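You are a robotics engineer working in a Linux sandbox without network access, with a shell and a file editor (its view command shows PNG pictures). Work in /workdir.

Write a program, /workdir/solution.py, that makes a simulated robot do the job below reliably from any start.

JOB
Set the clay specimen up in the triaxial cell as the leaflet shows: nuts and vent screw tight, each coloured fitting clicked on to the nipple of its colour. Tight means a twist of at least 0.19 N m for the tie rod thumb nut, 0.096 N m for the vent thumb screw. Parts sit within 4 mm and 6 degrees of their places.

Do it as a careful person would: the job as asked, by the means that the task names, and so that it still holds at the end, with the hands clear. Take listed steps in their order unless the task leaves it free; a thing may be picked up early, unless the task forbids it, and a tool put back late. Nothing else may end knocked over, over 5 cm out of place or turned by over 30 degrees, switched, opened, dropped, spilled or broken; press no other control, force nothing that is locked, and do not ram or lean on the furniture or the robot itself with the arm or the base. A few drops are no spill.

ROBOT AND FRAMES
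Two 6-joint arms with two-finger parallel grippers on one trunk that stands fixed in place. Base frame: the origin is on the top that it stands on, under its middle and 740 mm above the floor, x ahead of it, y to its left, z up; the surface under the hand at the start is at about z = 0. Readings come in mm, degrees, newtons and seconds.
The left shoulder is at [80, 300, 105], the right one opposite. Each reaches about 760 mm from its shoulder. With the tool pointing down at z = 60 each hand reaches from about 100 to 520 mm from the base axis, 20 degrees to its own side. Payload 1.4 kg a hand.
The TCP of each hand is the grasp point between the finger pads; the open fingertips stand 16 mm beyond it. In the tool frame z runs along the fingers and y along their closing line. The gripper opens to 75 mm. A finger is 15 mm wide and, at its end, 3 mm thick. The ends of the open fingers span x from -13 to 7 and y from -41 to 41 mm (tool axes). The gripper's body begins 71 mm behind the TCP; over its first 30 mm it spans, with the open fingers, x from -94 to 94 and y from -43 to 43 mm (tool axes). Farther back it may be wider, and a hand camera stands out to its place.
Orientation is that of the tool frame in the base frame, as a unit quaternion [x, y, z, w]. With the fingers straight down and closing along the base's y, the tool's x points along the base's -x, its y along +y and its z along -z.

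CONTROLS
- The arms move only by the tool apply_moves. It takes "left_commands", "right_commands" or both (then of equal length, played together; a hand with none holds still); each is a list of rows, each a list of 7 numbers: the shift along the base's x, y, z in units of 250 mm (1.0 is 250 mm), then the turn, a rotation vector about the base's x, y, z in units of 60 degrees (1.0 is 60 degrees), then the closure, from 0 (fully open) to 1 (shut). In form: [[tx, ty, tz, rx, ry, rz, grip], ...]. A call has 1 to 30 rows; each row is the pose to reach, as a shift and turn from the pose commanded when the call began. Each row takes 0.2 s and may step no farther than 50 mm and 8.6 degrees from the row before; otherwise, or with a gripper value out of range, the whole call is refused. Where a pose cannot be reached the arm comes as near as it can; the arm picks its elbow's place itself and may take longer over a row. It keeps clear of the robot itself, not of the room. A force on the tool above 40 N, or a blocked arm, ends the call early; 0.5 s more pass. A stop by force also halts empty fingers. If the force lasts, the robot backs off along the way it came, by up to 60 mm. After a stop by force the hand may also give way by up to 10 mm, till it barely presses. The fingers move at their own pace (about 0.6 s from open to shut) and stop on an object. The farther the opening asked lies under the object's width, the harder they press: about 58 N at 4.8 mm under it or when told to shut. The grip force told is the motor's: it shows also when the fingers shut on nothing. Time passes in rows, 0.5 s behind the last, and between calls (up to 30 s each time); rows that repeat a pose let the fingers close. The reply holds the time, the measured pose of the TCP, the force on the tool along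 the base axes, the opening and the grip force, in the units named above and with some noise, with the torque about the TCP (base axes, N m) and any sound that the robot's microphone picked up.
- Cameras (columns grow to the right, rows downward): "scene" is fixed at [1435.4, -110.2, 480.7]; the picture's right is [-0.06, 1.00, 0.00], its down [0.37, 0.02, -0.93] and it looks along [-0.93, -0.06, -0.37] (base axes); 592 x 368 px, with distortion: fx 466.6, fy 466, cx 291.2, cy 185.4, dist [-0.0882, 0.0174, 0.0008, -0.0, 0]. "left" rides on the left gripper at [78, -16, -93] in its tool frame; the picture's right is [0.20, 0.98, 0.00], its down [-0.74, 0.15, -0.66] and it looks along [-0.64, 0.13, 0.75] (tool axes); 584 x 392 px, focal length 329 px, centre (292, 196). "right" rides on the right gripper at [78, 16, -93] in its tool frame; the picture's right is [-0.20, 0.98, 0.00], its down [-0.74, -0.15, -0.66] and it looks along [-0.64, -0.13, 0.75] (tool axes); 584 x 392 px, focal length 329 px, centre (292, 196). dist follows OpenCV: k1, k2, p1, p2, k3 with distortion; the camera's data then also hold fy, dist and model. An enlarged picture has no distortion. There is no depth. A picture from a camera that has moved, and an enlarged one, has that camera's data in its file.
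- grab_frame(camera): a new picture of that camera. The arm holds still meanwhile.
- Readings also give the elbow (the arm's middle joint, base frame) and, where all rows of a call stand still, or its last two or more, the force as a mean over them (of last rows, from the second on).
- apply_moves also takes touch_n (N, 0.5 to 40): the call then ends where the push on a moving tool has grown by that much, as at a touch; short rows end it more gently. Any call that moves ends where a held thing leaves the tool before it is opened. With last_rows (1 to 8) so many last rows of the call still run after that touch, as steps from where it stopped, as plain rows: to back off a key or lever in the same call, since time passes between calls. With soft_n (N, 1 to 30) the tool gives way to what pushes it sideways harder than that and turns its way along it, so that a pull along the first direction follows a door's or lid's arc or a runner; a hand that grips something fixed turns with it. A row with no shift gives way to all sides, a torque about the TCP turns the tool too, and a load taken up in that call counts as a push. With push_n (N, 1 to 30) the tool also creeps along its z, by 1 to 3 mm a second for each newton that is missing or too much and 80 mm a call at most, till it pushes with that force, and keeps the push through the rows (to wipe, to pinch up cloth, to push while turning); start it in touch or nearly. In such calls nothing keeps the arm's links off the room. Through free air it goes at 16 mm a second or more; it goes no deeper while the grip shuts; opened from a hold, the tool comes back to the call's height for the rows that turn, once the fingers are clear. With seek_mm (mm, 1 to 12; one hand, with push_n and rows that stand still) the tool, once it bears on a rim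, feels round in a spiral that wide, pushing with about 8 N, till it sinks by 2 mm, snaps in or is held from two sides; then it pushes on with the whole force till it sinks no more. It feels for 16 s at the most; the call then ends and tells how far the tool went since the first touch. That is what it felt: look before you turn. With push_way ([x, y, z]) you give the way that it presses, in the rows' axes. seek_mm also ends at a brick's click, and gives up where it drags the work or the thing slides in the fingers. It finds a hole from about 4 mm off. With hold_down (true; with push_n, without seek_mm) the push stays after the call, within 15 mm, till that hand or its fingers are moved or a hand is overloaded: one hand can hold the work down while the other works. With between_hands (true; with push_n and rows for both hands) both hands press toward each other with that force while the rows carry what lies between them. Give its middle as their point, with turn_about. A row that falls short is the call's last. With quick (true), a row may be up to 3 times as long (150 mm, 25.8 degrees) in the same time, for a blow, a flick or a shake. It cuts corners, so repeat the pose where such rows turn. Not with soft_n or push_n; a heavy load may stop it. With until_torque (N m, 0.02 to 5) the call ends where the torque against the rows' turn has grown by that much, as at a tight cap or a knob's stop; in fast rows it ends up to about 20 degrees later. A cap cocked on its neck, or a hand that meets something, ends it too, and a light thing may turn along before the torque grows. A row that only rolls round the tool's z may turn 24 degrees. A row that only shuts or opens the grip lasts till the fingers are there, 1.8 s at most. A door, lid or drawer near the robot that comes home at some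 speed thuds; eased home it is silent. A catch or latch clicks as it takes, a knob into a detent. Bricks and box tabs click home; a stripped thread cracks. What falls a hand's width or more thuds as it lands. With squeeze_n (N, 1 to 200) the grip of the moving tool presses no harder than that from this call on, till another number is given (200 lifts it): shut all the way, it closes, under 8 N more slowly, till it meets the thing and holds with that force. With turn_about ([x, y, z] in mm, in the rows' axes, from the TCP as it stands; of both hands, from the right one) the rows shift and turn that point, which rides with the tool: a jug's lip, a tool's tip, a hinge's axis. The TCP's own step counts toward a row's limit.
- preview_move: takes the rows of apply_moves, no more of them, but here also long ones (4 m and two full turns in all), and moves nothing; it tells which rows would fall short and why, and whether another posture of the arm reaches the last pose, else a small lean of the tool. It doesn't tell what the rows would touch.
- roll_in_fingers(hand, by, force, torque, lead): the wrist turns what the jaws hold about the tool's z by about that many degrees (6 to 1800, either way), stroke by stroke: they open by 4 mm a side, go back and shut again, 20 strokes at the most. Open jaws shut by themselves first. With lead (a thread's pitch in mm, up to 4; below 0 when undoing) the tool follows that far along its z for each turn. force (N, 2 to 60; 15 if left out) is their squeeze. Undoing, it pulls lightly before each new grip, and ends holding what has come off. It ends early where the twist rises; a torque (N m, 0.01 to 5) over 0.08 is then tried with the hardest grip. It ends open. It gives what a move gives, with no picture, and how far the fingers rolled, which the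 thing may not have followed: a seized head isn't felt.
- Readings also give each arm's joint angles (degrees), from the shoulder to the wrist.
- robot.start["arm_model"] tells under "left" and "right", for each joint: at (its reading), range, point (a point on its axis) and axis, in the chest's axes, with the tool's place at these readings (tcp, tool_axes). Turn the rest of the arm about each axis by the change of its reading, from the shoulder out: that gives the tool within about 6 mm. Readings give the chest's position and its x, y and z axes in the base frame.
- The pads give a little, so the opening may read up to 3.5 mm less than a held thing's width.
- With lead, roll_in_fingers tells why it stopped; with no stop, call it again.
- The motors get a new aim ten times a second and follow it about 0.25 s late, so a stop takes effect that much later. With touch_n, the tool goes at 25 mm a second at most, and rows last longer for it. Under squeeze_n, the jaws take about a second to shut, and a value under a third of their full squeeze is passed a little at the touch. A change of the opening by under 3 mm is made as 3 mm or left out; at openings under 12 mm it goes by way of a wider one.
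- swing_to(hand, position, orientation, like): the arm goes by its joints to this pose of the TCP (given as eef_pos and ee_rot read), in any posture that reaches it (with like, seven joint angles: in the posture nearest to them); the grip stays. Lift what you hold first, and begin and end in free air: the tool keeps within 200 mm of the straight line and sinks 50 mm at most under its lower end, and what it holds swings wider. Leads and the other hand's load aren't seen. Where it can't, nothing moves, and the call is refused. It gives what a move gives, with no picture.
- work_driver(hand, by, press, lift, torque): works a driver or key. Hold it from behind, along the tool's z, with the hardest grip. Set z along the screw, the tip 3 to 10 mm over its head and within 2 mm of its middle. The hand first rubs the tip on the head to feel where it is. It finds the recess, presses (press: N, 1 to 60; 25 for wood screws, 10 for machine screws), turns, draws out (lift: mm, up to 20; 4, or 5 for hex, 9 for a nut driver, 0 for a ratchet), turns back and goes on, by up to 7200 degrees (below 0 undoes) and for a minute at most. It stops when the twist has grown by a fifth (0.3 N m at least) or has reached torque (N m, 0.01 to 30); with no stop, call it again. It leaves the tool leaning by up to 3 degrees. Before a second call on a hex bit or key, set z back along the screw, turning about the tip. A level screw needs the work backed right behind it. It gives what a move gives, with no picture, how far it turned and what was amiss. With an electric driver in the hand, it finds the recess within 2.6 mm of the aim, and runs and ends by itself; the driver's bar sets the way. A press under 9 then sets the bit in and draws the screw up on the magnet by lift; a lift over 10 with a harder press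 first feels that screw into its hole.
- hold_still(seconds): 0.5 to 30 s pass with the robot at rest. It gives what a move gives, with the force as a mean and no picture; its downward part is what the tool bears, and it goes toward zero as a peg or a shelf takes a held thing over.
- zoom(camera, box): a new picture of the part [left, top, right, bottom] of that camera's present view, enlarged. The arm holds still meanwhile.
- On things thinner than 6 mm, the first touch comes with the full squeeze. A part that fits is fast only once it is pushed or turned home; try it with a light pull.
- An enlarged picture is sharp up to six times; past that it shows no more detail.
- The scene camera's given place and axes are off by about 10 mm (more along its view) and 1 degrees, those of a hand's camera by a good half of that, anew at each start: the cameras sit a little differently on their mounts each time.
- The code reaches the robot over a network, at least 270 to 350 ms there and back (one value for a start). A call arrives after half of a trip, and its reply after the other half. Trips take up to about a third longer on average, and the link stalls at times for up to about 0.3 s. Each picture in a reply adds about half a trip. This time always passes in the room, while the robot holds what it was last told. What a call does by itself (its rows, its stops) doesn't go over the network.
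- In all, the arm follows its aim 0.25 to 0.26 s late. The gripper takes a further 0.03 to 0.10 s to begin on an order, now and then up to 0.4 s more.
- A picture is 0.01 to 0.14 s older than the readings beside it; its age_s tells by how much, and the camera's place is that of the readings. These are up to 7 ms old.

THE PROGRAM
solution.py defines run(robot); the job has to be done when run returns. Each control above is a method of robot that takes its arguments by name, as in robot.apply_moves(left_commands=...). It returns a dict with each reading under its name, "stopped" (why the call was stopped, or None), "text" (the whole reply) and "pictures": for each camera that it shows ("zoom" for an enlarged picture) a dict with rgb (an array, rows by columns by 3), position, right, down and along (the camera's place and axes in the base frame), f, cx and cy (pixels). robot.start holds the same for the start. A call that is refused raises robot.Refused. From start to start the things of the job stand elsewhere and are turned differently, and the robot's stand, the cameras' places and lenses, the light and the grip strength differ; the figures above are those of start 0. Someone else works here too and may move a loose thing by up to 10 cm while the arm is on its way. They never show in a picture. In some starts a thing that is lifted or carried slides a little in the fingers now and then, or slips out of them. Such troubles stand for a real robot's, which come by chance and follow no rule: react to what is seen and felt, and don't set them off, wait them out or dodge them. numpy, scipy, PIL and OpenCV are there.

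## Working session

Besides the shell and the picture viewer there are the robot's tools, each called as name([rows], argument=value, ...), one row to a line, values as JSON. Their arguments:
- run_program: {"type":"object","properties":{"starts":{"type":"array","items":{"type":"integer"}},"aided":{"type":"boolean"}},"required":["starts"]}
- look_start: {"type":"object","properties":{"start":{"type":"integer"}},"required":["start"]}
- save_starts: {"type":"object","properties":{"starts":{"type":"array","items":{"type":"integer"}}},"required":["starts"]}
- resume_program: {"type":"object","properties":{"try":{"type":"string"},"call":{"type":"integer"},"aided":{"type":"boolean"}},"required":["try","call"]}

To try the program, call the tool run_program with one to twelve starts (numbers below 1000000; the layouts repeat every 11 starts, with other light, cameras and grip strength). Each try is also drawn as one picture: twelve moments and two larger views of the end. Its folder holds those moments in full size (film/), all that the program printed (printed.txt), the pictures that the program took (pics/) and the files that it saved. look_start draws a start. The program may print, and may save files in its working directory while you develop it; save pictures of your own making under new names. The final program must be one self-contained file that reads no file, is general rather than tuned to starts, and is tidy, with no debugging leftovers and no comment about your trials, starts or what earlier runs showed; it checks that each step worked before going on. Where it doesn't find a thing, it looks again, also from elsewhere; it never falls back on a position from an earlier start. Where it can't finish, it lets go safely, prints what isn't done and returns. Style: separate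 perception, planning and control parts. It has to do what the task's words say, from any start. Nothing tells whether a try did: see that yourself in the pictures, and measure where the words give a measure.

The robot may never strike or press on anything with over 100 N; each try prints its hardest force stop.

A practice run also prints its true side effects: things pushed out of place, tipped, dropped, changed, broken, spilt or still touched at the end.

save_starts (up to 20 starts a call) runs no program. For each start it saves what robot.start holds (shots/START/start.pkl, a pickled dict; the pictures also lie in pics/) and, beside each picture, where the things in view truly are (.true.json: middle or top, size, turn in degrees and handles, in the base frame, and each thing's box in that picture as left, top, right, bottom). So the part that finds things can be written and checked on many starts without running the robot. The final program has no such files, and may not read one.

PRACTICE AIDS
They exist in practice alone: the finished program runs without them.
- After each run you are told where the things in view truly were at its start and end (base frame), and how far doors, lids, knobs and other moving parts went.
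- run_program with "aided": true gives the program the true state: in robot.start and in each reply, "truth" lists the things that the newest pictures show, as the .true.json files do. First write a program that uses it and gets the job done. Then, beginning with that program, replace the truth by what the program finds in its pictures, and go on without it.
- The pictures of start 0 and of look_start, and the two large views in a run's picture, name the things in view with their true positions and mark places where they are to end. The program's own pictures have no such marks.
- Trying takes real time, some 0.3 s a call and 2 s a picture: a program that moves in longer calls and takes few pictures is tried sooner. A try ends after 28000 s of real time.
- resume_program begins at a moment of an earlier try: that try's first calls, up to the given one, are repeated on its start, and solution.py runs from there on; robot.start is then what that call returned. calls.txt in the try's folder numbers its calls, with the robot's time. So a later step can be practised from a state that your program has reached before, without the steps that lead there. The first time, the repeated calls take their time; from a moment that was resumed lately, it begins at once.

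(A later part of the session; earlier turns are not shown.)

View /workdir/v/a.png

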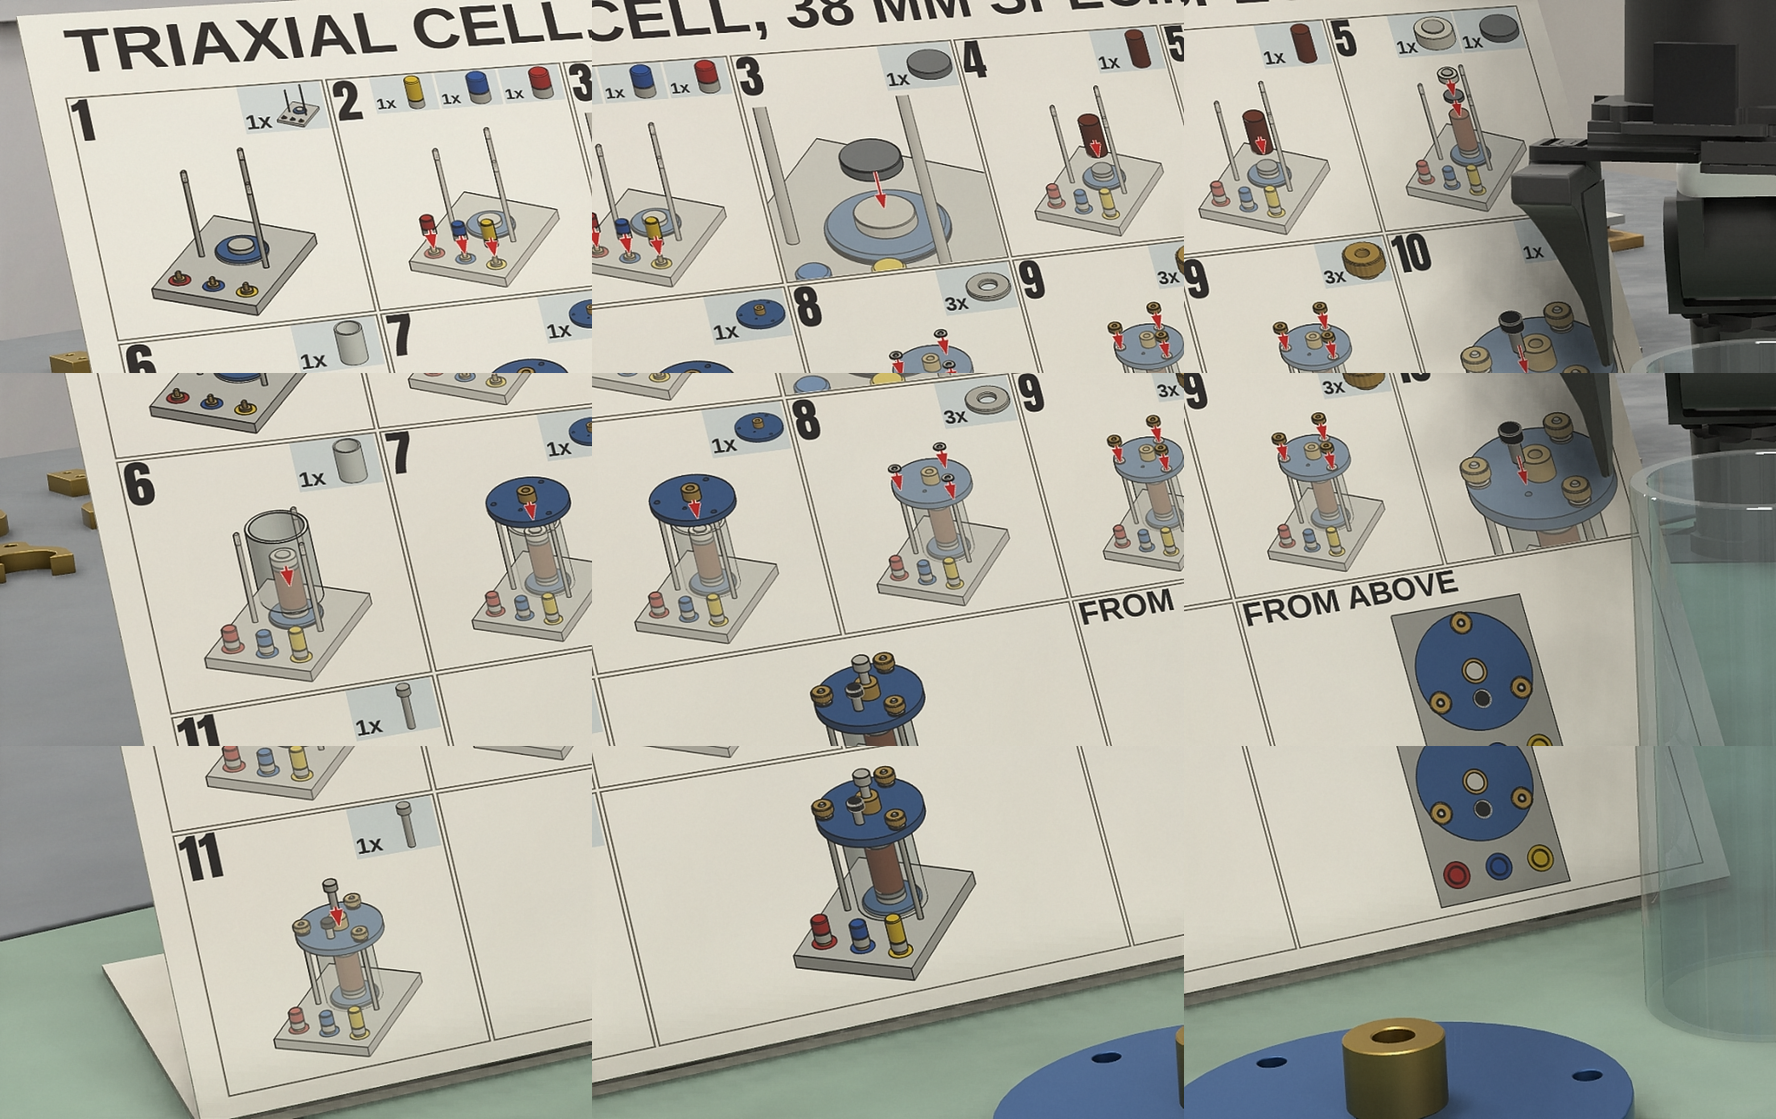

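View /workdir/v/b.png

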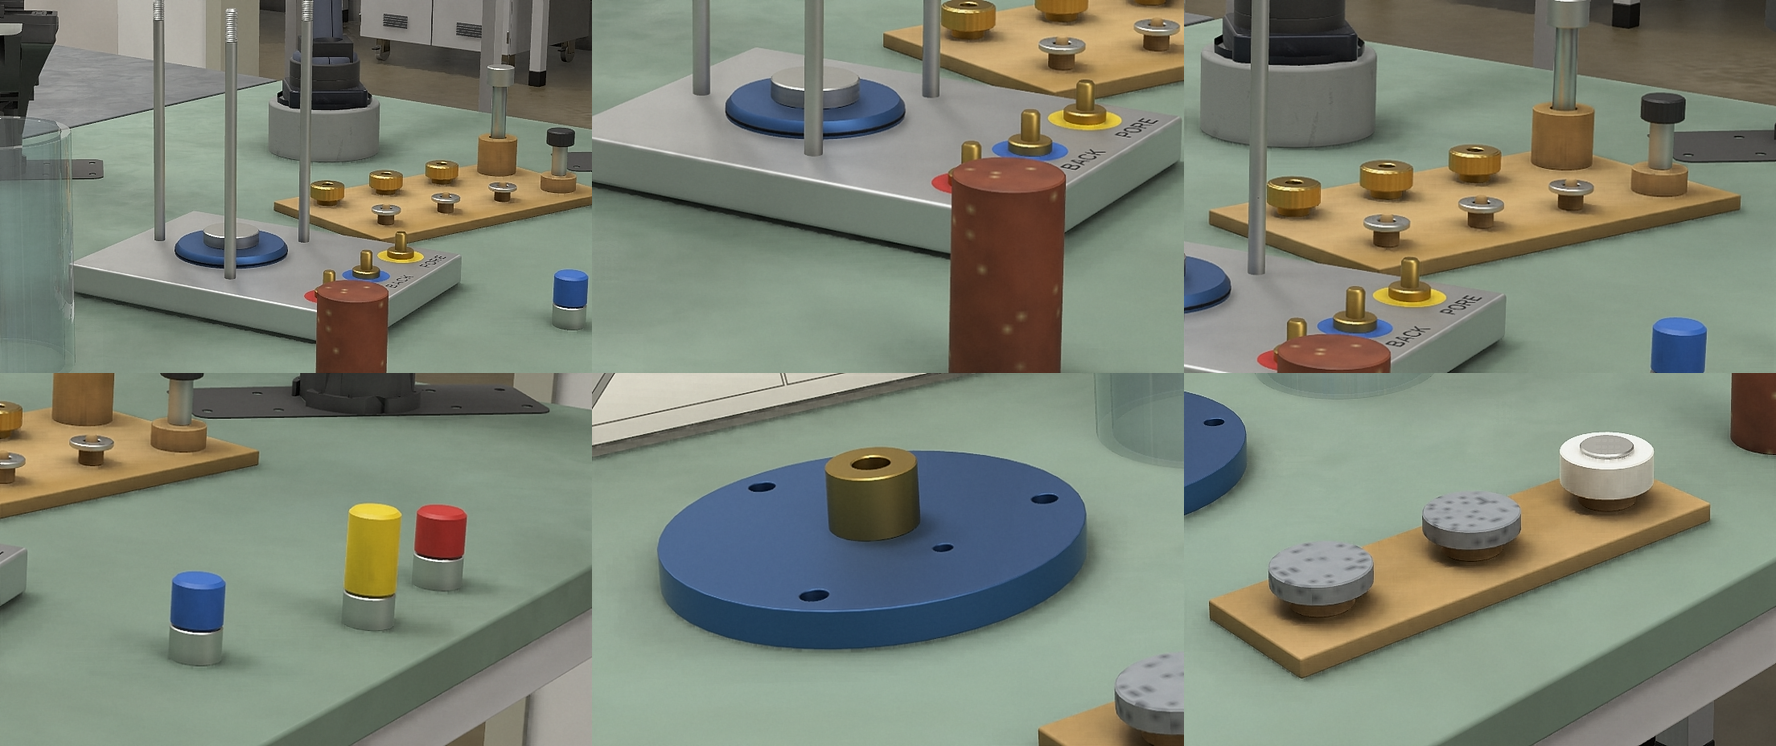

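View /workdir/runs/002_start10/film.png

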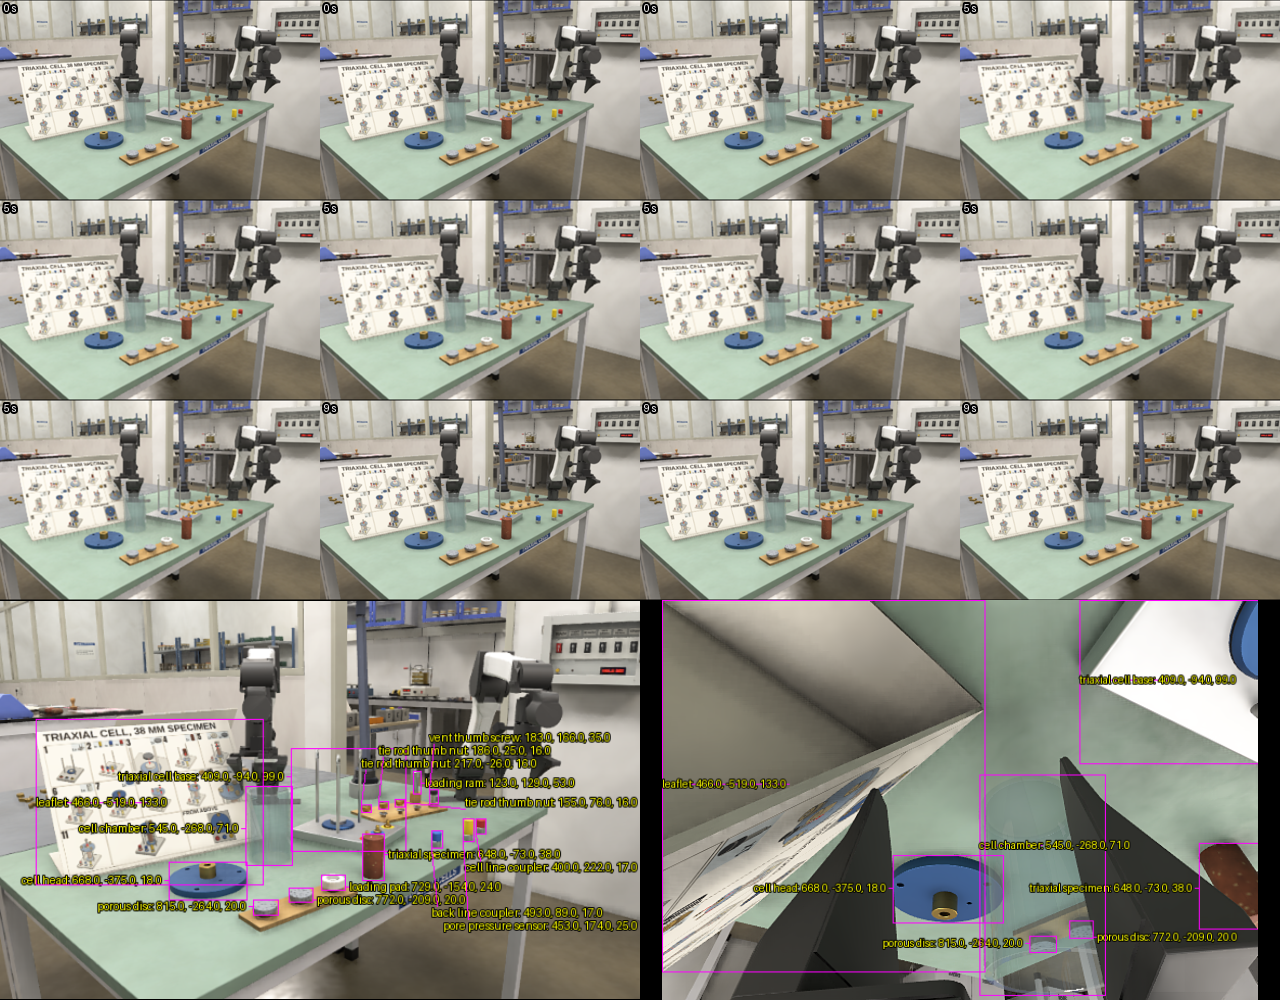

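```bash
cd /workdir
cat > dev/kin0.py <<'E'
import pickle, numpy as np
from scipy.spatial.transform import Rotation as Rot
np.set_printoptions(precision=2,suppress=True,linewidth=150)
for s in (0,1,5):
  d=pickle.load(open(f'shots/{s}/start.pkl','rb'))
  print(d['chest position'], d['left_eef_pos'], d['right_eef_pos'])
  for side in ('left','right'):
    m=d['arm_model'][side]
    idx=[0,1,3,4,5,6]
    P=np.array(m['point'])[idx]; A=np.array(m['axis'])[idx]; at=np.array(m['at'])[idx]
    q=np.array([0,0,90,90,90,0.])
    R=np.eye(3); t=np.zeros(3); out=[]
    for p,a,dq in zip(P,A,np.radians(q-at)):
        out.append((R@p+t,R@a))
        Rj=Rot.from_rotvec(a/np.linalg.norm(a)*dq).as_matrix()
        t=R@(p-Rj@p)+t; R=R@Rj
    print(side,[ (o[0].round(1).tolist(),o[1].round(3).tolist()) for o in out], R@np.array(m['tcp'])+t, (R@np.array(m['tool_axes']).T).round(3).tolist())
  for c,p in d['pictures'].items(): print(c,{k:v for k,v in p.items() if k!='rgb'})
E
python3 dev/kin0.py
cat > solution.py <<'E'
import cv2, numpy as np, time, os, sys
def run(robot):
    print(os.getcwd(), [m for m in dir(robot) if not m.startswith('_')])
    def z(name, box, cam='scene'):
        r = robot.zoom(camera=cam, box=box)
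        cv2.imwrite(name+'.png', r['pictures']['zoom']['rgb'][:,:,::-1])
        return r
    t=time.time()
    r=robot.apply_moves(left_commands=[[0,0,0,0,0,0,0]])
    print(time.time()-t, r.keys(), r['pictures'].keys(), r['text'])
    z('g0',[380,40,580,170])
    z('f0',[0,100,584,392],'left')
    rows=[[0,0,0,0,0,1.5*(i+1)/12,0] for i in range(12)]
    t=time.time()
    r=robot.apply_moves(left_commands=rows+rows[-1:]*2)
    print(time.time()-t,r['text'])
    z('g1',[380,40,580,170])
    r=robot.apply_moves(left_commands=[[0,0,0,0,0,0,0.5]]*3)
    z('g2',[380,40,580,170])
    z('f1',[0,100,584,392],'left')
    r=robot.apply_moves(left_commands=[[0,0,0,0,0,-3*(i+1)/24,1] for i in range(24)])
    z('g3',[380,40,580,170])
    z('f2',[0,100,584,392],'left')
    r=robot.preview_move(right_commands=[[0,0,0.1*i,0,0,0,0] for i in range(1,5)])
    print(r)
E
```

```text
[0.1, 0.1, 105.0] [396.0, 296.4, 116.8] [396.2, -296.7, 122.0]
left [([60.0, 300.0, -40.9], [0.0, 0.0, -1.0]), ([80.0, 300.0, 0.0], [-0.0, 1.0, 0.0]), ([80.0, 300.0, 264.0], [-0.0, 1.0, 0.0]), ([325.0, 300.0, 324.0], [-0.0, 1.0, 0.0]), ([364.5, 300.0, 250.0], [1.0, 0.0, 0.0]), ([325.0, 300.1, 214.8], [0.0, -0.0, 1.0])] [280.98 300.07  83.72] [[-1.0, 0.0, -0.0], [0.0, 1.0, 0.0], [0.0, 0.0, -1.0]]
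right [([60.0, -300.0, -40.9], [0.0, 0.0, 1.0]), ([80.0, -299.9, -0.0], [0.0, 1.0, 0.0]), ([80.0, -300.0, 264.1], [0.0, 1.0, 0.0]), ([325.0, -300.0, 324.1], [0.0, 1.0, 0.0]), ([364.5, -300.0, 250.0], [-1.0, 0.0, -0.0]), ([325.0, -300.0, 214.7], [0.0, 0.0, -1.0])] [ 281.05 -299.97   83.78] [[-1.0, 0.0, 0.0], [0.0, 1.0, 0.0], [-0.0, 0.0, -1.0]]
scene {'position': array([1435.4, -110.2,  480.7]), 'right': array([-0.06,  1.  ,  0.  ]), 'down': array([ 0.37,  0.02, -0.93]), 'along': array([-0.93, -0.06, -0.37]), 'f': 466.6, 'cx': 291.2, 'cy': 185.4, 'fy': 466.0, 'dist': array([-0.09,  0.02,  0.  , -0.  ,  0.  ]), 'model': 'radial', 'age_s': 0.07}
right {'position': array([ 321.9, -279.5,  217.8]), 'right': array([ 0.2 ,  0.98, -0.  ]), 'down': array([ 0.76, -0.16,  0.64]), 'along': array([ 0.62, -0.13, -0.77]), 'f': 329.0, 'cx': 292.0, 'cy': 196.0, 'age_s': 0.038}
left {'position': array([320. , 281.4, 211.7]), 'right': array([-0.2 ,  0.98, -0.  ]), 'down': array([0.75, 0.16, 0.64]), 'along': array([ 0.63,  0.13, -0.77]), 'f': 329.0, 'cx': 292.0, 'cy': 196.0, 'age_s': 0.041}
[-0.1, -0.1, 105.1] [398.1, 296.2, 107.7] [396.4, -296.1, 122.8]
left [([60.0, 300.0, -40.9], [0.0, 0.0, -1.0]), ([80.0, 300.0, 0.0], [0.0, 1.0, 0.0]), ([79.9, 299.9, 264.0], [0.0, 1.0, 0.0]), ([324.9, 300.0, 324.0], [0.0, 1.0, -0.0]), ([364.5, 300.0, 250.0], [1.0, -0.0, 0.0]), ([324.9, 300.0, 214.7], [-0.0, 0.0, 1.0])] [280.97 299.93  83.76] [[-1.0, 0.0, 0.0], [-0.0, 1.0, -0.0], [-0.0, -0.0, -1.0]]
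right [([60.0, -300.0, -40.9], [0.0, 0.0, 1.0]), ([80.0, -299.9, -0.0], [0.0, 1.0, 0.0]), ([80.0, -300.0, 264.0], [0.0, 1.0, 0.0]), ([325.0, -299.9, 324.1], [0.0, 1.0, 0.0]), ([364.5, -300.0, 250.1], [-1.0, 0.0, -0.0]), ([325.0, -300.0, 214.7], [0.0, 0.0, -1.0])] [ 281.04 -299.97   83.76] [[-1.0, 0.0, 0.0], [0.0, 1.0, 0.0], [-0.0, -0.0, -1.0]]
scene {'position': array([1426. , -347.9,  428.1]), 'right': array([0.16, 0.99, 0.  ]), 'down': array([ 0.31, -0.05, -0.95]), 'along': array([-0.94,  0.15, -0.31]), 'f': 466.6, 'cx': 291.2, 'cy': 185.4, 'fy': 466.0, 'dist': array([-0.09,  0.02,  0.  , -0.  ,  0.  ]), 'model': 'radial', 'age_s': 0.046}
right {'position': array([ 320.5, -279.9,  218.3]), 'right': array([0.2 , 0.98, 0.  ]), 'down': array([ 0.75, -0.16,  0.64]), 'along': array([ 0.63, -0.13, -0.77]), 'f': 329.0, 'cx': 292.0, 'cy': 196.0, 'age_s': 0.042}
left {'position': array([321.6, 280.9, 202.5]), 'right': array([-0.2 ,  0.98, -0.  ]), 'down': array([0.75, 0.16, 0.65]), 'along': array([ 0.64,  0.13, -0.76]), 'f': 329.0, 'cx': 292.0, 'cy': 196.0, 'age_s': 0.02}
[0.2, -0.1, 104.9] [398.6, 296.9, 117.0] [396.7, -296.7, 122.2]
left [([60.0, 300.0, -40.9], [0.0, 0.0, -1.0]), ([80.0, 299.9, -0.0], [-0.0, 1.0, 0.0]), ([80.0, 300.0, 264.0], [-0.0, 1.0, 0.0]), ([325.0, 300.0, 324.0], [-0.0, 1.0, 0.0]), ([364.5, 300.0, 250.0], [1.0, 0.0, -0.0]), ([325.0, 300.0, 214.7], [0.0, 0.0, 1.0])] [281.03 300.01  83.73] [[-1.0, -0.0, -0.0], [-0.0, 1.0, -0.0], [0.0, -0.0, -1.0]]
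right [([60.0, -300.0, -40.9], [0.0, 0.0, 1.0]), ([80.0, -299.9, 0.0], [-0.0, 1.0, 0.0]), ([79.9, -300.0, 264.1], [-0.0, 1.0, -0.0]), ([325.0, -299.9, 324.0], [-0.0, 1.0, -0.0]), ([364.5, -300.0, 250.1], [-1.0, -0.0, 0.0]), ([325.0, -300.0, 214.7], [-0.0, 0.0, -1.0])] [ 280.99 -299.99   83.73] [[-1.0, -0.0, -0.0], [-0.0, 1.0, 0.0], [0.0, 0.0, -1.0]]
scene {'position': array([1384.6, -323.6,  479. ]), 'right': array([0.14, 0.99, 0.  ]), 'down': array([ 0.37, -0.05, -0.93]), 'along': array([-0.92,  0.13, -0.37]), 'f': 466.6, 'cx': 291.2, 'cy': 185.4, 'fy': 466.0, 'dist': array([-0.09,  0.02,  0.  , -0.  ,  0.  ]), 'model': 'radial', 'age_s': 0.032}
right {'position': array([ 322.7, -281.3,  217.8]), 'right': array([ 0.2 ,  0.98, -0.  ]), 'down': array([ 0.75, -0.16,  0.64]), 'along': array([ 0.62, -0.13, -0.77]), 'f': 329.0, 'cx': 292.0, 'cy': 196.0, 'age_s': 0.017}
left {'position': array([322. , 281.1, 211.1]), 'right': array([-0.2 ,  0.98, -0.  ]), 'down': array([0.74, 0.16, 0.65]), 'along': array([ 0.64,  0.13, -0.76]), 'f': 329.0, 'cx': 292.0, 'cy': 196.0, 'age_s': 0.037}
```

run_program(starts=[10])

```text
start 10: the program ran to its end; ended at 17 s after 12 calls; force stops 0; side effects: none; picture: runs/003_start10/film.png
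truly, at the start (base frame, mm): triaxial cell base middle [409.0, -94.0, 99.0], turned 145.0 degrees; porous disc middle [815.0, -264.0, 20.0], turned 128.0 degrees; porous disc middle [772.0, -209.0, 20.0], turned 128.0 degrees; triaxial specimen middle [648.0, -73.0, 38.0], turned 166.0 degrees; loading pad middle [729.0, -154.0, 24.0], turned 128.0 degrees; cell chamber middle [545.0, -268.0, 71.0], turned 119.0 degrees; cell head middle [668.0, -375.0, 18.0], turned 141.0 degrees; loading ram middle [123.0, 129.0, 53.0], turned 121.0 degrees; tie rod thumb nut middle [217.0, -26.0, 16.0], turned 121.0 degrees; tie rod thumb nut middle [186.0, 25.0, 16.0], turned 121.0 degrees; tie rod thumb nut middle [155.0, 76.0, 16.0], turned 121.0 degrees; vent thumb screw middle [183.0, 166.0, 35.0], turned 121.0 degrees; cell line coupler middle [400.0, 222.0, 17.0], turned 120.0 degrees; back line coupler middle [493.0, 89.0, 17.0], turned 119.0 degrees; pore pressure sensor middle [453.0, 174.0, 25.0], turned 161.0 degrees; leaflet middle [466.0, -519.0, 133.0], turned 124.0 degrees
truly, at the end (base frame, mm): triaxial cell base middle [409.0, -94.0, 99.0], turned 145.0 degrees; porous disc middle [815.0, -264.0, 20.0], turned 128.0 degrees; porous disc middle [772.0, -209.0, 20.0], turned 128.0 degrees; triaxial specimen middle [648.0, -73.0, 38.0], turned 166.0 degrees; loading pad middle [729.0, -154.0, 24.0], turned 128.0 degrees; cell chamber middle [545.0, -268.0, 71.0], turned 119.0 degrees; cell head middle [668.0, -375.0, 18.0], turned 141.0 degrees; tie rod washer middle [277.0, 10.0, 19.0], turned 121.0 degrees; tie rod washer middle [246.0, 61.0, 19.0], turned 121.0 degrees; tie rod washer middle [215.0, 112.0, 19.0], turned 121.0 degrees; loading ram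 middle [123.0, 129.0, 53.0], turned 121.0 degrees; tie rod thumb nut middle [217.0, -26.0, 16.0], turned 121.0 degrees; tie rod thumb nut middle [186.0, 25.0, 16.0], turned 121.0 degrees; tie rod thumb nut middle [155.0, 76.0, 16.0], turned 121.0 degrees; vent thumb screw middle [183.0, 166.0, 35.0], turned 121.0 degrees; cell line coupler middle [400.0, 222.0, 17.0], turned 120.0 degrees
right_ft_force', 'right_mean force', 'right_ft_torque', 'right_gripper_width', 'right_gripper_force', 'right_joint angles', 'right_elbow', "left joints allow a turn about the tool's z of", 'chest position', 'chest axes', 'pictures']) dict_keys([]) clock: 0.9
left_eef_pos: [397.3, 296.3, 127.7]
left_ee_rot: [0.001, 1.0, -0.002, -0.006]
left_ft_force: [-0.4, 0.6, 0.0]
left_mean force: [0.08, 0.22, -0.05]
left_ft_torque: [0.01, 0.03, 0.0]
left_gripper_width: 75.0
left_gripper_force: 0.0
left_joint angles: [0.5, 25.5, 0.0, 72.9, 82.4, 89.7, 0.4]
left_elbow: [193.0, 298.9, 343.2]
right_eef_pos: [399.2, -296.5, 126.8]
right_ee_rot: [0.001, 1.0, 0.003, -0.01]
right_ft_force: [-0.6, 0.2, 0.1]
right_mean force: [0.23, -0.11, 0.02]
right_ft_torque: [0.0, -0.04, 0.01]
right_gripper_width: 75.0
right_gripper_force: 0.0
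right_joint angles: [0.4, 26.3, 0.0, 71.8, 83.0, 89.7, 0.5]
right_elbow: [196.9, -299.2, 342.1]
left joints allow a turn about the tool's z of: [120.0, -120.0]
chest position: [0.2, -0.1, 104.9]
chest axes: [[1.0, 0.0, 0.0], [0.0, 1.0, 0.0], [0.0, 0.0, 1.0]]
1.988572597503662 clock: 5.7
left_eef_pos: [397.2, 296.1, 126.7]
left_ee_rot: [-0.704, 0.71, -0.004, -0.004]
left_ft_force: [1.7, 0.4, 1.8]
left_mean force: [3.09, -0.07, 1.29]
left_ft_torque: [-0.03, 0.01, -0.01]
left_gripper_width: 75.0
left_gripper_force: 0.1
left_joint angles: [-7.2, 15.0, 0.0, 87.4, 77.7, 89.3, 82.4]
left_elbow: [147.1, 311.0, 360.2]
right_eef_pos: [399.1, -296.5, 126.8]
right_ee_rot: [0.001, 1.0, 0.003, -0.01]
right_ft_force: [-0.2, -0.3, 0.6]
right_mean force: [0.37, 0.09, 0.08]
right_ft_torque: [0.01, -0.01, 0.03]
right_gripper_width: 75.0
right_gripper_force: 0.0
right_joint angles: [0.4, 26.3, 0.0, 71.8, 83.0, 89.7, 0.5]
right_elbow: [196.9, -299.2, 342.1]
left joints allow a turn about the tool's z of: [210.0, -30.0]
chest position: [0.2, -0.1, 104.9]
chest axes: [[1.0, 0.0, 0.0], [0.0, 1.0, 0.0], [0.0, 0.0, 1.0]]
{'stopped': None, 'text': 'right hand would fall short: row 1, 2, 3, 4 (row 1: joint 4 at its end (1 is at the shoulder); short by 4.0 mm and 0.0 degrees; no clear posture reaches the last pose from here; it does with the tool turned by [21.0, -21.0, -1.0] degrees about the base axes)', 'right hand would fall short': 'row 1, 2, 3, 4 (row 1: joint 4 at its end (1 is at the shoulder); short by 4.0 mm and 0.0 degrees; no clear posture reaches the last pose from here; it does with the tool turned by [21.0, -21.0, -1.0] degrees about the base axes)', 'pictures': {}}
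```

```bash
cd /workdir; cat > dev/mont.py <<'E'
import sys, cv2, numpy as np
# mont.py out cols file...
out, cols, fs = sys.argv[1], int(sys.argv[2]), sys.argv[3:]
import os
sc=float(os.environ.get('SC',1))
ims=[cv2.imread(f) for f in fs]
if sc!=1: ims=[cv2.resize(i,None,fx=sc,fy=sc,interpolation=cv2.INTER_AREA) for i in ims]
h=max(i.shape[0] for i in ims); w=max(i.shape[1] for i in ims)
rows=(len(ims)+cols-1)//cols
M=np.zeros((h*rows,w*cols,3),np.uint8)
for k,(i,f) in enumerate(zip(ims,fs)):
    i=i.copy(); cv2.putText(i,f.split('/')[-1][:-4],(3,14),0,0.45,(255,0,255),1)
    M[k//cols*h:k//cols*h+i.shape[0],k%cols*w:k%cols*w+i.shape[1]]=i
cv2.imwrite('/workdir/v/'+out+'.png',M)
E
cd runs/003_start10; head -c 700 printed.txt; ls pics; python3 ../../dev/mont.py a 3 g0.png g1.png g2.png g3.png f0.png f1.png
```

```text
/workdir/runs/003_start10 ['Refused', 'start']
0.511256217956543 dict_keys(['stopped', 'text', 'clock', 'left_eef_pos', 'left_ee_rot', 'left_ft_force', 'left_mean force', 'left_ft_torque', 'left_gripper_width', 'left_gripper_force', 'left_joint angles', 'left_elbow', 'right_eef_pos', 'right_ee_rot', 'right_ft_force', 'right_mean force', 'right_ft_torque', 'right_gripper_width', 'right_gripper_force', 'right_joint angles', 'right_elbow', "left joints allow a turn about the tool's z of", 'chest position', 'chest axes', 'pictures']) dict_keys([]) clock: 0.9
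left_eef_pos: [397.3, 296.3, 127.7]
left_ee_rot: [0.001, 1.0, -0.002, -0.006]
left_ft_force: [-0.4, 0.6, 0.0]
left_mean force: [0.08, 0.22,000_left.json
000_left.png
000_right.json
000_right.png
000_scene.json
000_scene.png
002_zoom.json
002_zoom.png
003_zoom.json
003_zoom.png
006_zoom.json
006_zoom.png
008_zoom.json
008_zoom.png
009_zoom.json
009_zoom.png
012_zoom.json
012_zoom.png
013_zoom.json
013_zoom.png
```

View /workdir/v/a.png

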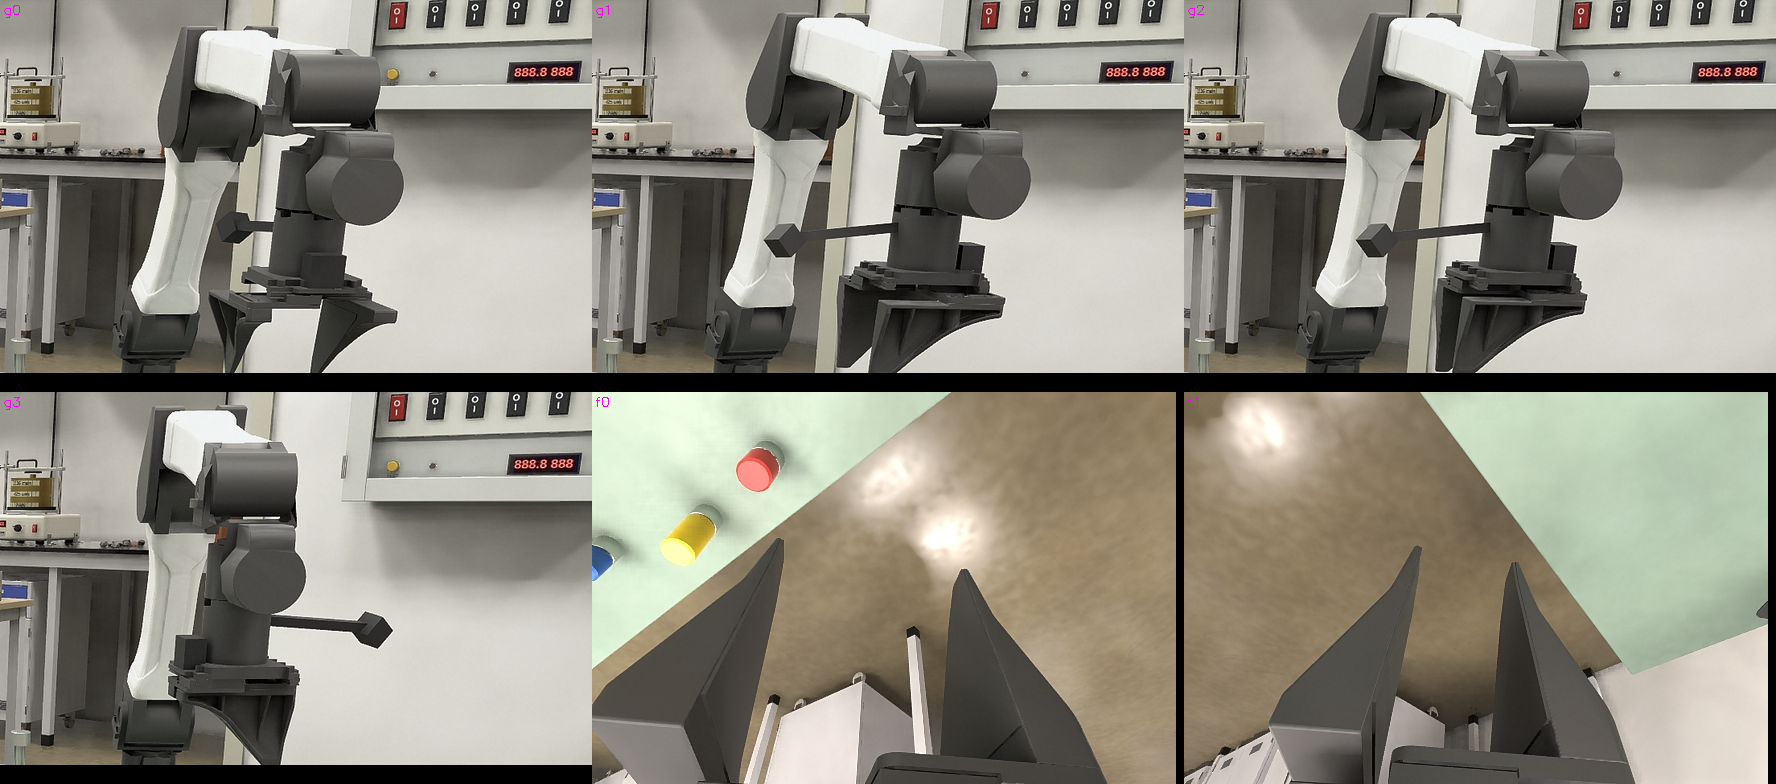

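```bash
cd /workdir
cat > dev/lib.py <<'E'
import numpy as np, cv2, pickle, time
from scipy.spatial.transform import Rotation as Rot
np.set_printoptions(precision=2,suppress=True,linewidth=170)
D=np.pi/180
def rx(a): c,s=np.cos(a),np.sin(a); return np.array([[1,0,0],[0,c,-s],[0,s,c]])
def ry(a): c,s=np.cos(a),np.sin(a); return np.array([[c,0,s],[0,1,0],[-s,0,c]])
def rz(a): c,s=np.cos(a),np.sin(a); return np.array([[c,-s,0],[s,c,0],[0,0,1]])
def expm(v): return cv2.Rodrigues(np.asarray(v,float))[0]
def logm(R): return Rot.from_matrix(R).as_rotvec()
R0=np.diag([-1.,1,-1])
SG={'left':-1,'right':1}
LO=np.array([-148,-88,2,-88,2,-118.]);HI=np.array([173,118,175,88,178,118.])
def fk(side,q,frames=False):
    s=SG[side]; q=np.asarray(q)*D
    R1=rz(s*q[0]); p1=np.array([60,-300.*s,105]); p2=p1+R1@[20,0,0]
    R2=R1@ry(q[1]); p3=p2+R2@[0,0,264]
    R3=R2@ry(q[2]-np.pi/2); p4=p3+R3@[245,0,60]
    R4=R3@ry(q[3]-np.pi/2); p5=p4+R4@[0,0,-74]
    R5=R4@rx(-s*(q[4]-np.pi/2)); R6=R5@rz(-s*q[5])
    p=p5+R6@[-44,0,-166.25]
    if frames: return p,R6@R0,np.array([p1,p2,p3,p4,p5,p5]),np.array([[0,0,s],R1[:,1],R1[:,1],R1[:,1],-s*R4[:,0],-s*R5[:,2]])
    return p,R6@R0
def ik(side,p,R):
    s=SG[side]; R6=R@R0; w=p-R6@[-44,0,-166.25]-[60,-300.*s,105]
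    a1=np.arctan2(w[1],w[0]); M=rz(-a1)@R6
    a5=np.arcsin(-M[1,2]); ph=np.arctan2(M[0,2],M[2,2]); a6=np.arctan2(M[1,0],M[1,1])
    x=np.hypot(w[0],w[1])-20+74*np.sin(ph); z=w[2]+74*np.cos(ph)
    L=np.hypot(245,60); c=(x*x+z*z-264**2-L*L)/(2*264*L)
    if abs(c)>1: return None
    e=np.arccos(c); q2=np.arctan2(x,z)-np.arctan2(L*np.sin(e),264+L*np.cos(e)); q3=e+np.arctan2(60,245)
    return np.array([s*a1,q2,q3,ph+np.pi-q2-q3,np.pi/2-s*a5,-s*a6])/D
def margin(q): return -99 if q is None else min((q-LO).min(),(HI-q).min())
def ori(az,tilt,roll=0):
    """tool pointing to azimuth az, tilt from straight down (camera below for tilt>0)"""
    return rz(az*D)@ry(-tilt*D)@rz(roll*D)@R0
class Rob:
    def __init__(s,robot):
        s.robot=robot; s.r=dict(robot.start); s.grip={'left':0,'right':0}; s.log=[]; s.n=0
    def call(s,name,**k):
        r=getattr(s.robot,name)(**k)
        s.r.update(r); s.n+=1
        if r.get('stopped'): print('STOP',name,r['stopped'])
        return r
    def pose(s,side): return np.array(s.r[side+'_eef_pos']),Rot.from_quat(s.r[side+'_ee_rot']).as_matrix()
    def q(s,side): return np.delete(s.r[side+'_joint angles'],2)
    def f(s,side): return np.array(s.r[side+'_ft_force'])
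    def rel(s,side,d=(0,0,0),w=(0,0,0),grip=None,step=30,rstep=6,hold=0,n=None,**k):
        if grip is not None: s.grip[side]=grip
        d=np.array(d,float);w=np.array(w,float)
        n=n or int(max(1,np.ceil(np.linalg.norm(d)/step),np.ceil(np.linalg.norm(w)/rstep)))
        if n+hold>30:
            s.rel(side,d/2,w/2,None,step,rstep,0,**k); return s.rel(side,d/2,w/2,None,step,rstep,hold,**k)
        rows=[[*(d*t/250),*(w*t/60),s.grip[side]] for t in list(np.arange(1,n+1)/n)+[1]*hold]
        return s.call('apply_moves',**{side+'_commands':rows},**k)
    def to(s,side,p,R=None,**k):
        p0,Rn=s.pose(side)
        return s.rel(side,np.array(p)-p0,(0,0,0) if R is None else logm(R@Rn.T)/D,**k)
    def snap(s,name,cam,box=None):
        r=s.call('grab_frame',camera=cam) if box is None else s.call('zoom',camera=cam,box=[float(b) for b in box])
        p=r['pictures'][cam if box is None else 'zoom']
        cv2.imwrite(name+'.png',p['rgb'][:,:,::-1])
        s.log.append(dict(name=name,cam=cam,pic={k:v for k,v in p.items() if k!='rgb'},r={k:v for k,v in s.r.items() if k not in('pictures','text','arm_model')},keys=list(r.keys())))
        pickle.dump(s.log,open('log.pkl','wb'))
        return p
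    def zoom_at(s,name,P,half):
        c=s.robot.start['pictures']['scene']; d=np.array(P)-c['position']
        x,y=d@c['right']/(d@c['along']),d@c['down']/(d@c['along']); r2=x*x+y*y; k=1+c['dist'][0]*r2+c['dist'][1]*r2*r2
        u,v=c['cx']+c['f']*x*k,c['cy']+c['f']*y*k; h=c['f']*half/(d@c['along'])
        H,W=c['rgb'].shape[:2]
        u=np.clip(u,h,W-h); v=np.clip(v,h*.62,H-h*.62)
        return s.snap(name,'scene',[u-h,v-h*.62,u+h,v+h*.62])
E
cat > solution.py <<'E'
import sys; sys.path.insert(0,'/workdir/dev')
from lib import *
def run(robot):
    b=Rob(robot)
    for side in ('left','right'):
        p,R=fk(side,b.q(side)); print(p,b.pose(side)[0],logm(R@b.pose(side)[1].T)/D, ik(side,*b.pose(side)),b.q(side))
    # step response
    S='left'
    b.rel(S,(0,0,-20))
    for ax in range(3):
        out=[]
        p0=b.pose(S)[0]; c=0
        for d in [1]*8+[-1]*10+[3,3,-3,-3]:
            v=np.zeros(3); v[ax]=d; c+=d
            b.rel(S,v); out.append((c,round(float((b.pose(S)[0]-p0)[ax]),1),round(float(b.f(S)[ax]),1)))
        print(out)
    for i in range(4):
        b.call('hold_still',seconds=2); print(b.pose(S)[0],b.f(S))
    b.to(S,(400,200,130),ori(0,0))
    for i,(az,g) in enumerate([(0,0),(0,1),(-90,0),(-90,1)]):
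        b.to(S,(400,200,130),ori(az,0),grip=g,hold=4); print(b.pose(S)[0])
        b.zoom_at(f'g{i}',(400,200,190),130)
    b.snap('h0','left')
    b.to(S,(450,200,200),ori(0,70),grip=0,hold=4); print(b.pose(S)[0])
    b.zoom_at('g4',(450,200,200),130)
    b.to(S,(450,200,200),ori(-70,80),grip=0,hold=4); print(b.pose(S)[0])
    b.zoom_at('g5',(420,270,200),180)
    print(b.log[-1]['keys'], b.log[-3]['keys'])
E
```

```text
(no output)
```

run_program(starts=[10])

```text
start 10: the program ran to its end; ended at 111 s after 85 calls; force stops 0; side effects: none; picture: runs/004_start10/film.png
truly, at the start (base frame, mm): triaxial cell base middle [409.0, -94.0, 99.0], turned 145.0 degrees; porous disc middle [815.0, -264.0, 20.0], turned 128.0 degrees; porous disc middle [772.0, -209.0, 20.0], turned 128.0 degrees; triaxial specimen middle [648.0, -73.0, 38.0], turned 166.0 degrees; loading pad middle [729.0, -154.0, 24.0], turned 128.0 degrees; cell chamber middle [545.0, -268.0, 71.0], turned 119.0 degrees; cell head middle [668.0, -375.0, 18.0], turned 141.0 degrees; loading ram middle [123.0, 129.0, 53.0], turned 121.0 degrees; tie rod thumb nut middle [217.0, -26.0, 16.0], turned 121.0 degrees; tie rod thumb nut middle [186.0, 25.0, 16.0], turned 121.0 degrees; tie rod thumb nut middle [155.0, 76.0, 16.0], turned 121.0 degrees; vent thumb screw middle [183.0, 166.0, 35.0], turned 121.0 degrees; cell line coupler middle [400.0, 222.0, 17.0], turned 120.0 degrees; back line coupler middle [493.0, 89.0, 17.0], turned 119.0 degrees; pore pressure sensor middle [453.0, 174.0, 25.0], turned 161.0 degrees; leaflet middle [466.0, -519.0, 133.0], turned 124.0 degrees
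truly, at the end (base frame, mm): triaxial cell base middle [409.0, -94.0, 99.0], turned 145.0 degrees; porous disc middle [815.0, -264.0, 20.0], turned 128.0 degrees; porous disc middle [772.0, -209.0, 20.0], turned 128.0 degrees; triaxial specimen middle [648.0, -73.0, 38.0], turned 166.0 degrees; loading pad middle [729.0, -154.0, 24.0], turned 128.0 degrees; cell chamber middle [545.0, -268.0, 71.0], turned 119.0 degrees; cell head middle [668.0, -375.0, 18.0], turned 141.0 degrees; tie rod washer middle [277.0, 10.0, 19.0], turned 121.0 degrees; tie rod washer middle [246.0, 61.0, 19.0], turned 121.0 degrees; tie rod washer middle [215.0, 112.0, 19.0], turned 121.0 degrees; loading ram middle [123.0, 129.0, 53.0], turned 121.0 degrees; tie rod thumb nut middle [217.0, -26.0, 16.0], turned 121.0 degrees; tie rod thumb nut middle [186.0, 25.0, 16.0], turned 121.0 degrees; tie rod thumb nut middle [155.0, 76.0, 16.0], turned 121.0 degrees; vent thumb screw middle [183.0, 166.0, 35.0], turned 121.0 degrees; cell line coupler middle [400.0, 222.0, 17.0], turned 120.0 degrees
[397.8  296.75 127.59] [397.3 296.6 127.7] [ 0.03 -0.1   0.12] [ 0.42 25.48 72.82 82.5  89.77  0.31] [ 0.4 25.5 72.8 82.4 89.8  0.4]
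[ 398.99 -296.38  126.84] [ 399.1 -296.7  126.8] [-0.05  0.06  0.01] [ 0.33 26.27 71.95 82.93 89.65  0.44] [ 0.4 26.3 71.9 83.  89.7  0.5]
[(1, -0.4, -0.7), (2, -0.2, -1.2), (3, 1.8, -1.6), (4, 1.9, -0.4), (5, 3.4, -2.1), (6, 5.3, -2.3), (7, 5.7, -1.8), (8, 7.5, -1.2), (7, 7.7, 0.7), (6, 6.7, 0.5), (5, 5.0, 1.4), (4, 4.3, 4.1), (3, 3.1, 1.5), (2, 2.2, 3.3), (1, 0.9, 1.7), (0, 0.0, 2.4), (-1, -1.3, 3.0), (-2, -2.2, 1.2), (1, -0.3, 0.9), (4, 3.0, -1.8), (1, 1.3, 2.2), (-2, -1.9, 1.6)]
[(1, 0.4, 0.2), (2, 1.0, -0.7), (3, 1.8, -1.0), (4, 3.2, -0.4), (5, 3.9, 0.4), (6, 5.3, 0.7), (7, 6.2, 0.2), (8, 7.3, -0.7), (7, 7.0, -0.4), (6, 5.4, 0.3), (5, 5.9, 0.2), (4, 5.6, 0.2), (3, 5.0, 0.2), (2, 4.0, 0.5), (1, 3.0, 0.7), (0, 2.0, 0.1), (-1, 0.8, -0.2), (-2, -0.1, -0.5), (1, 1.4, -0.2), (4, 3.6, 0.7), (1, 1.5, 0.5), (-2, -0.8, -1.4)]
[(1, 0.1, 0.0), (2, 0.4, -1.6), (3, 2.2, -1.5), (4, 2.4, -0.7), (5, 3.4, -0.4), (6, 5.7, -0.8), (7, 6.4, -0.8), (8, 7.4, -0.8), (7, 7.1, 0.6), (6, 7.3, 1.2), (5, 6.9, 0.2), (4, 5.5, 0.8), (3, 4.3, 0.8), (2, 3.4, 0.4), (1, 2.5, 0.8), (0, 1.2, 1.4), (-1, 0.4, -0.2), (-2, -0.9, 0.0), (1, -0.6, -0.5), (4, 3.2, -1.1), (1, 2.4, -1.2), (-2, -0.2, 1.2)]
[395.7 295.5 105.6] [1.1 0.5 1.1]
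[395.6 295.5 105.5] [0.5 0.5 0. ]
[395.6 295.5 105.5] [0.1 0.7 0.3]
[395.5 295.5 105.5] [1.  0.1 0.9]
[400.1 199.4 129.5]
[400.4 200.2 130.7]
[400.9 200.  127.7]
[398.9 200.4 129.8]
[451.  199.4 200.5]
[448.5 198.5 200.5]
['stopped', 'text', '3.67 times; it has an f, cx and cy of its own', 'pictures'] ['stopped', 'text', 'taken', 'pictures']
```

```bash
cd /workdir/runs/004_start10; python3 ../../dev/mont.py a 3 g0.png g1.png g2.png g3.png g4.png g5.png
```

```text
(no output)
```

View /workdir/v/a.png

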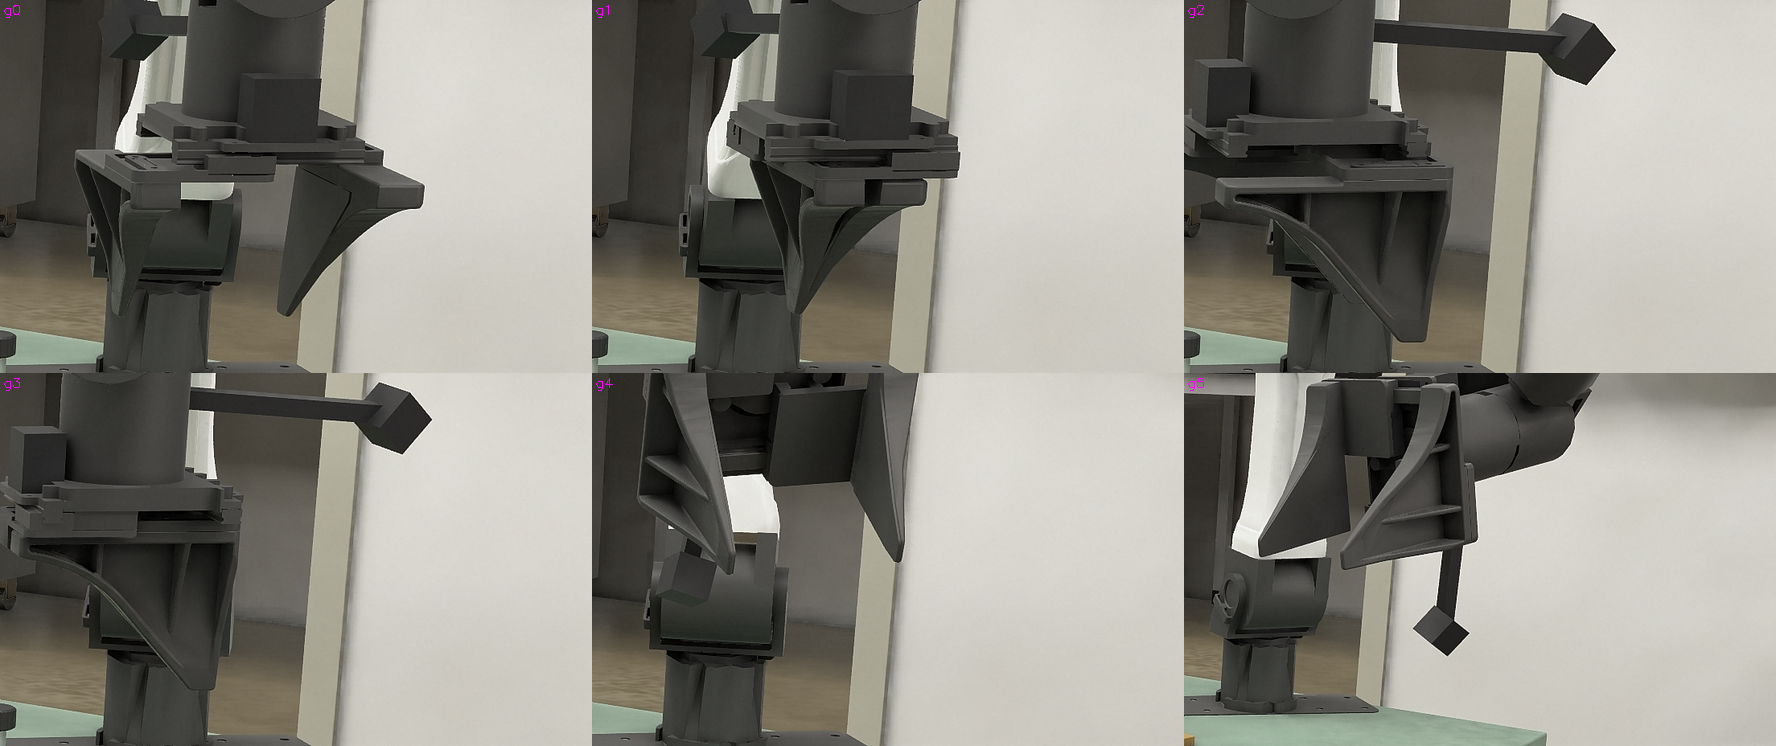

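```bash
cd /workdir; cat > solution.py <<'E'
import sys; sys.path.insert(0,'/workdir/dev')
from lib import *
def run(robot):
    b=Rob(robot)
    S='left'
    b.to(S,(420,200,170),ori(-20,45),grip=1)
    b.to(S,(450,50,140),ori(-45,70))
    for i in range(5):
        r=b.rel(S,(0,0,-20),step=4,touch_n=6); print(b.pose(S)[0],b.f(S))
        b.zoom_at(f'c{i}',(400,90,50),130)
        if r['stopped']: print(r['text']); break
    b.rel(S,(0,0,100))
    b.to(S,(400,250,170),ori(0,30))
    S='right'
    b.to(S,(400,-280,250),ori(0,35),grip=1)
    b.to(S,(600,-200,250),ori(10,45))
    b.to(S,(665,-150,70),ori(14,42))
    b.to(S,(665,-150,18),ori(14,42),touch_n=6);print(b.pose(S)[0],b.f(S))
    b.zoom_at('t0',(700,-150,30),130)
    for i in range(3):
        r=b.rel(S,(10,8,0),step=3,touch_n=12); print(b.pose(S)[0],b.f(S))
        b.zoom_at(f't{i+1}',(700,-150,30),130)
        if r['stopped']: break
    b.rel(S,(-20,-10,80))
E
```

```text
(no output)
```

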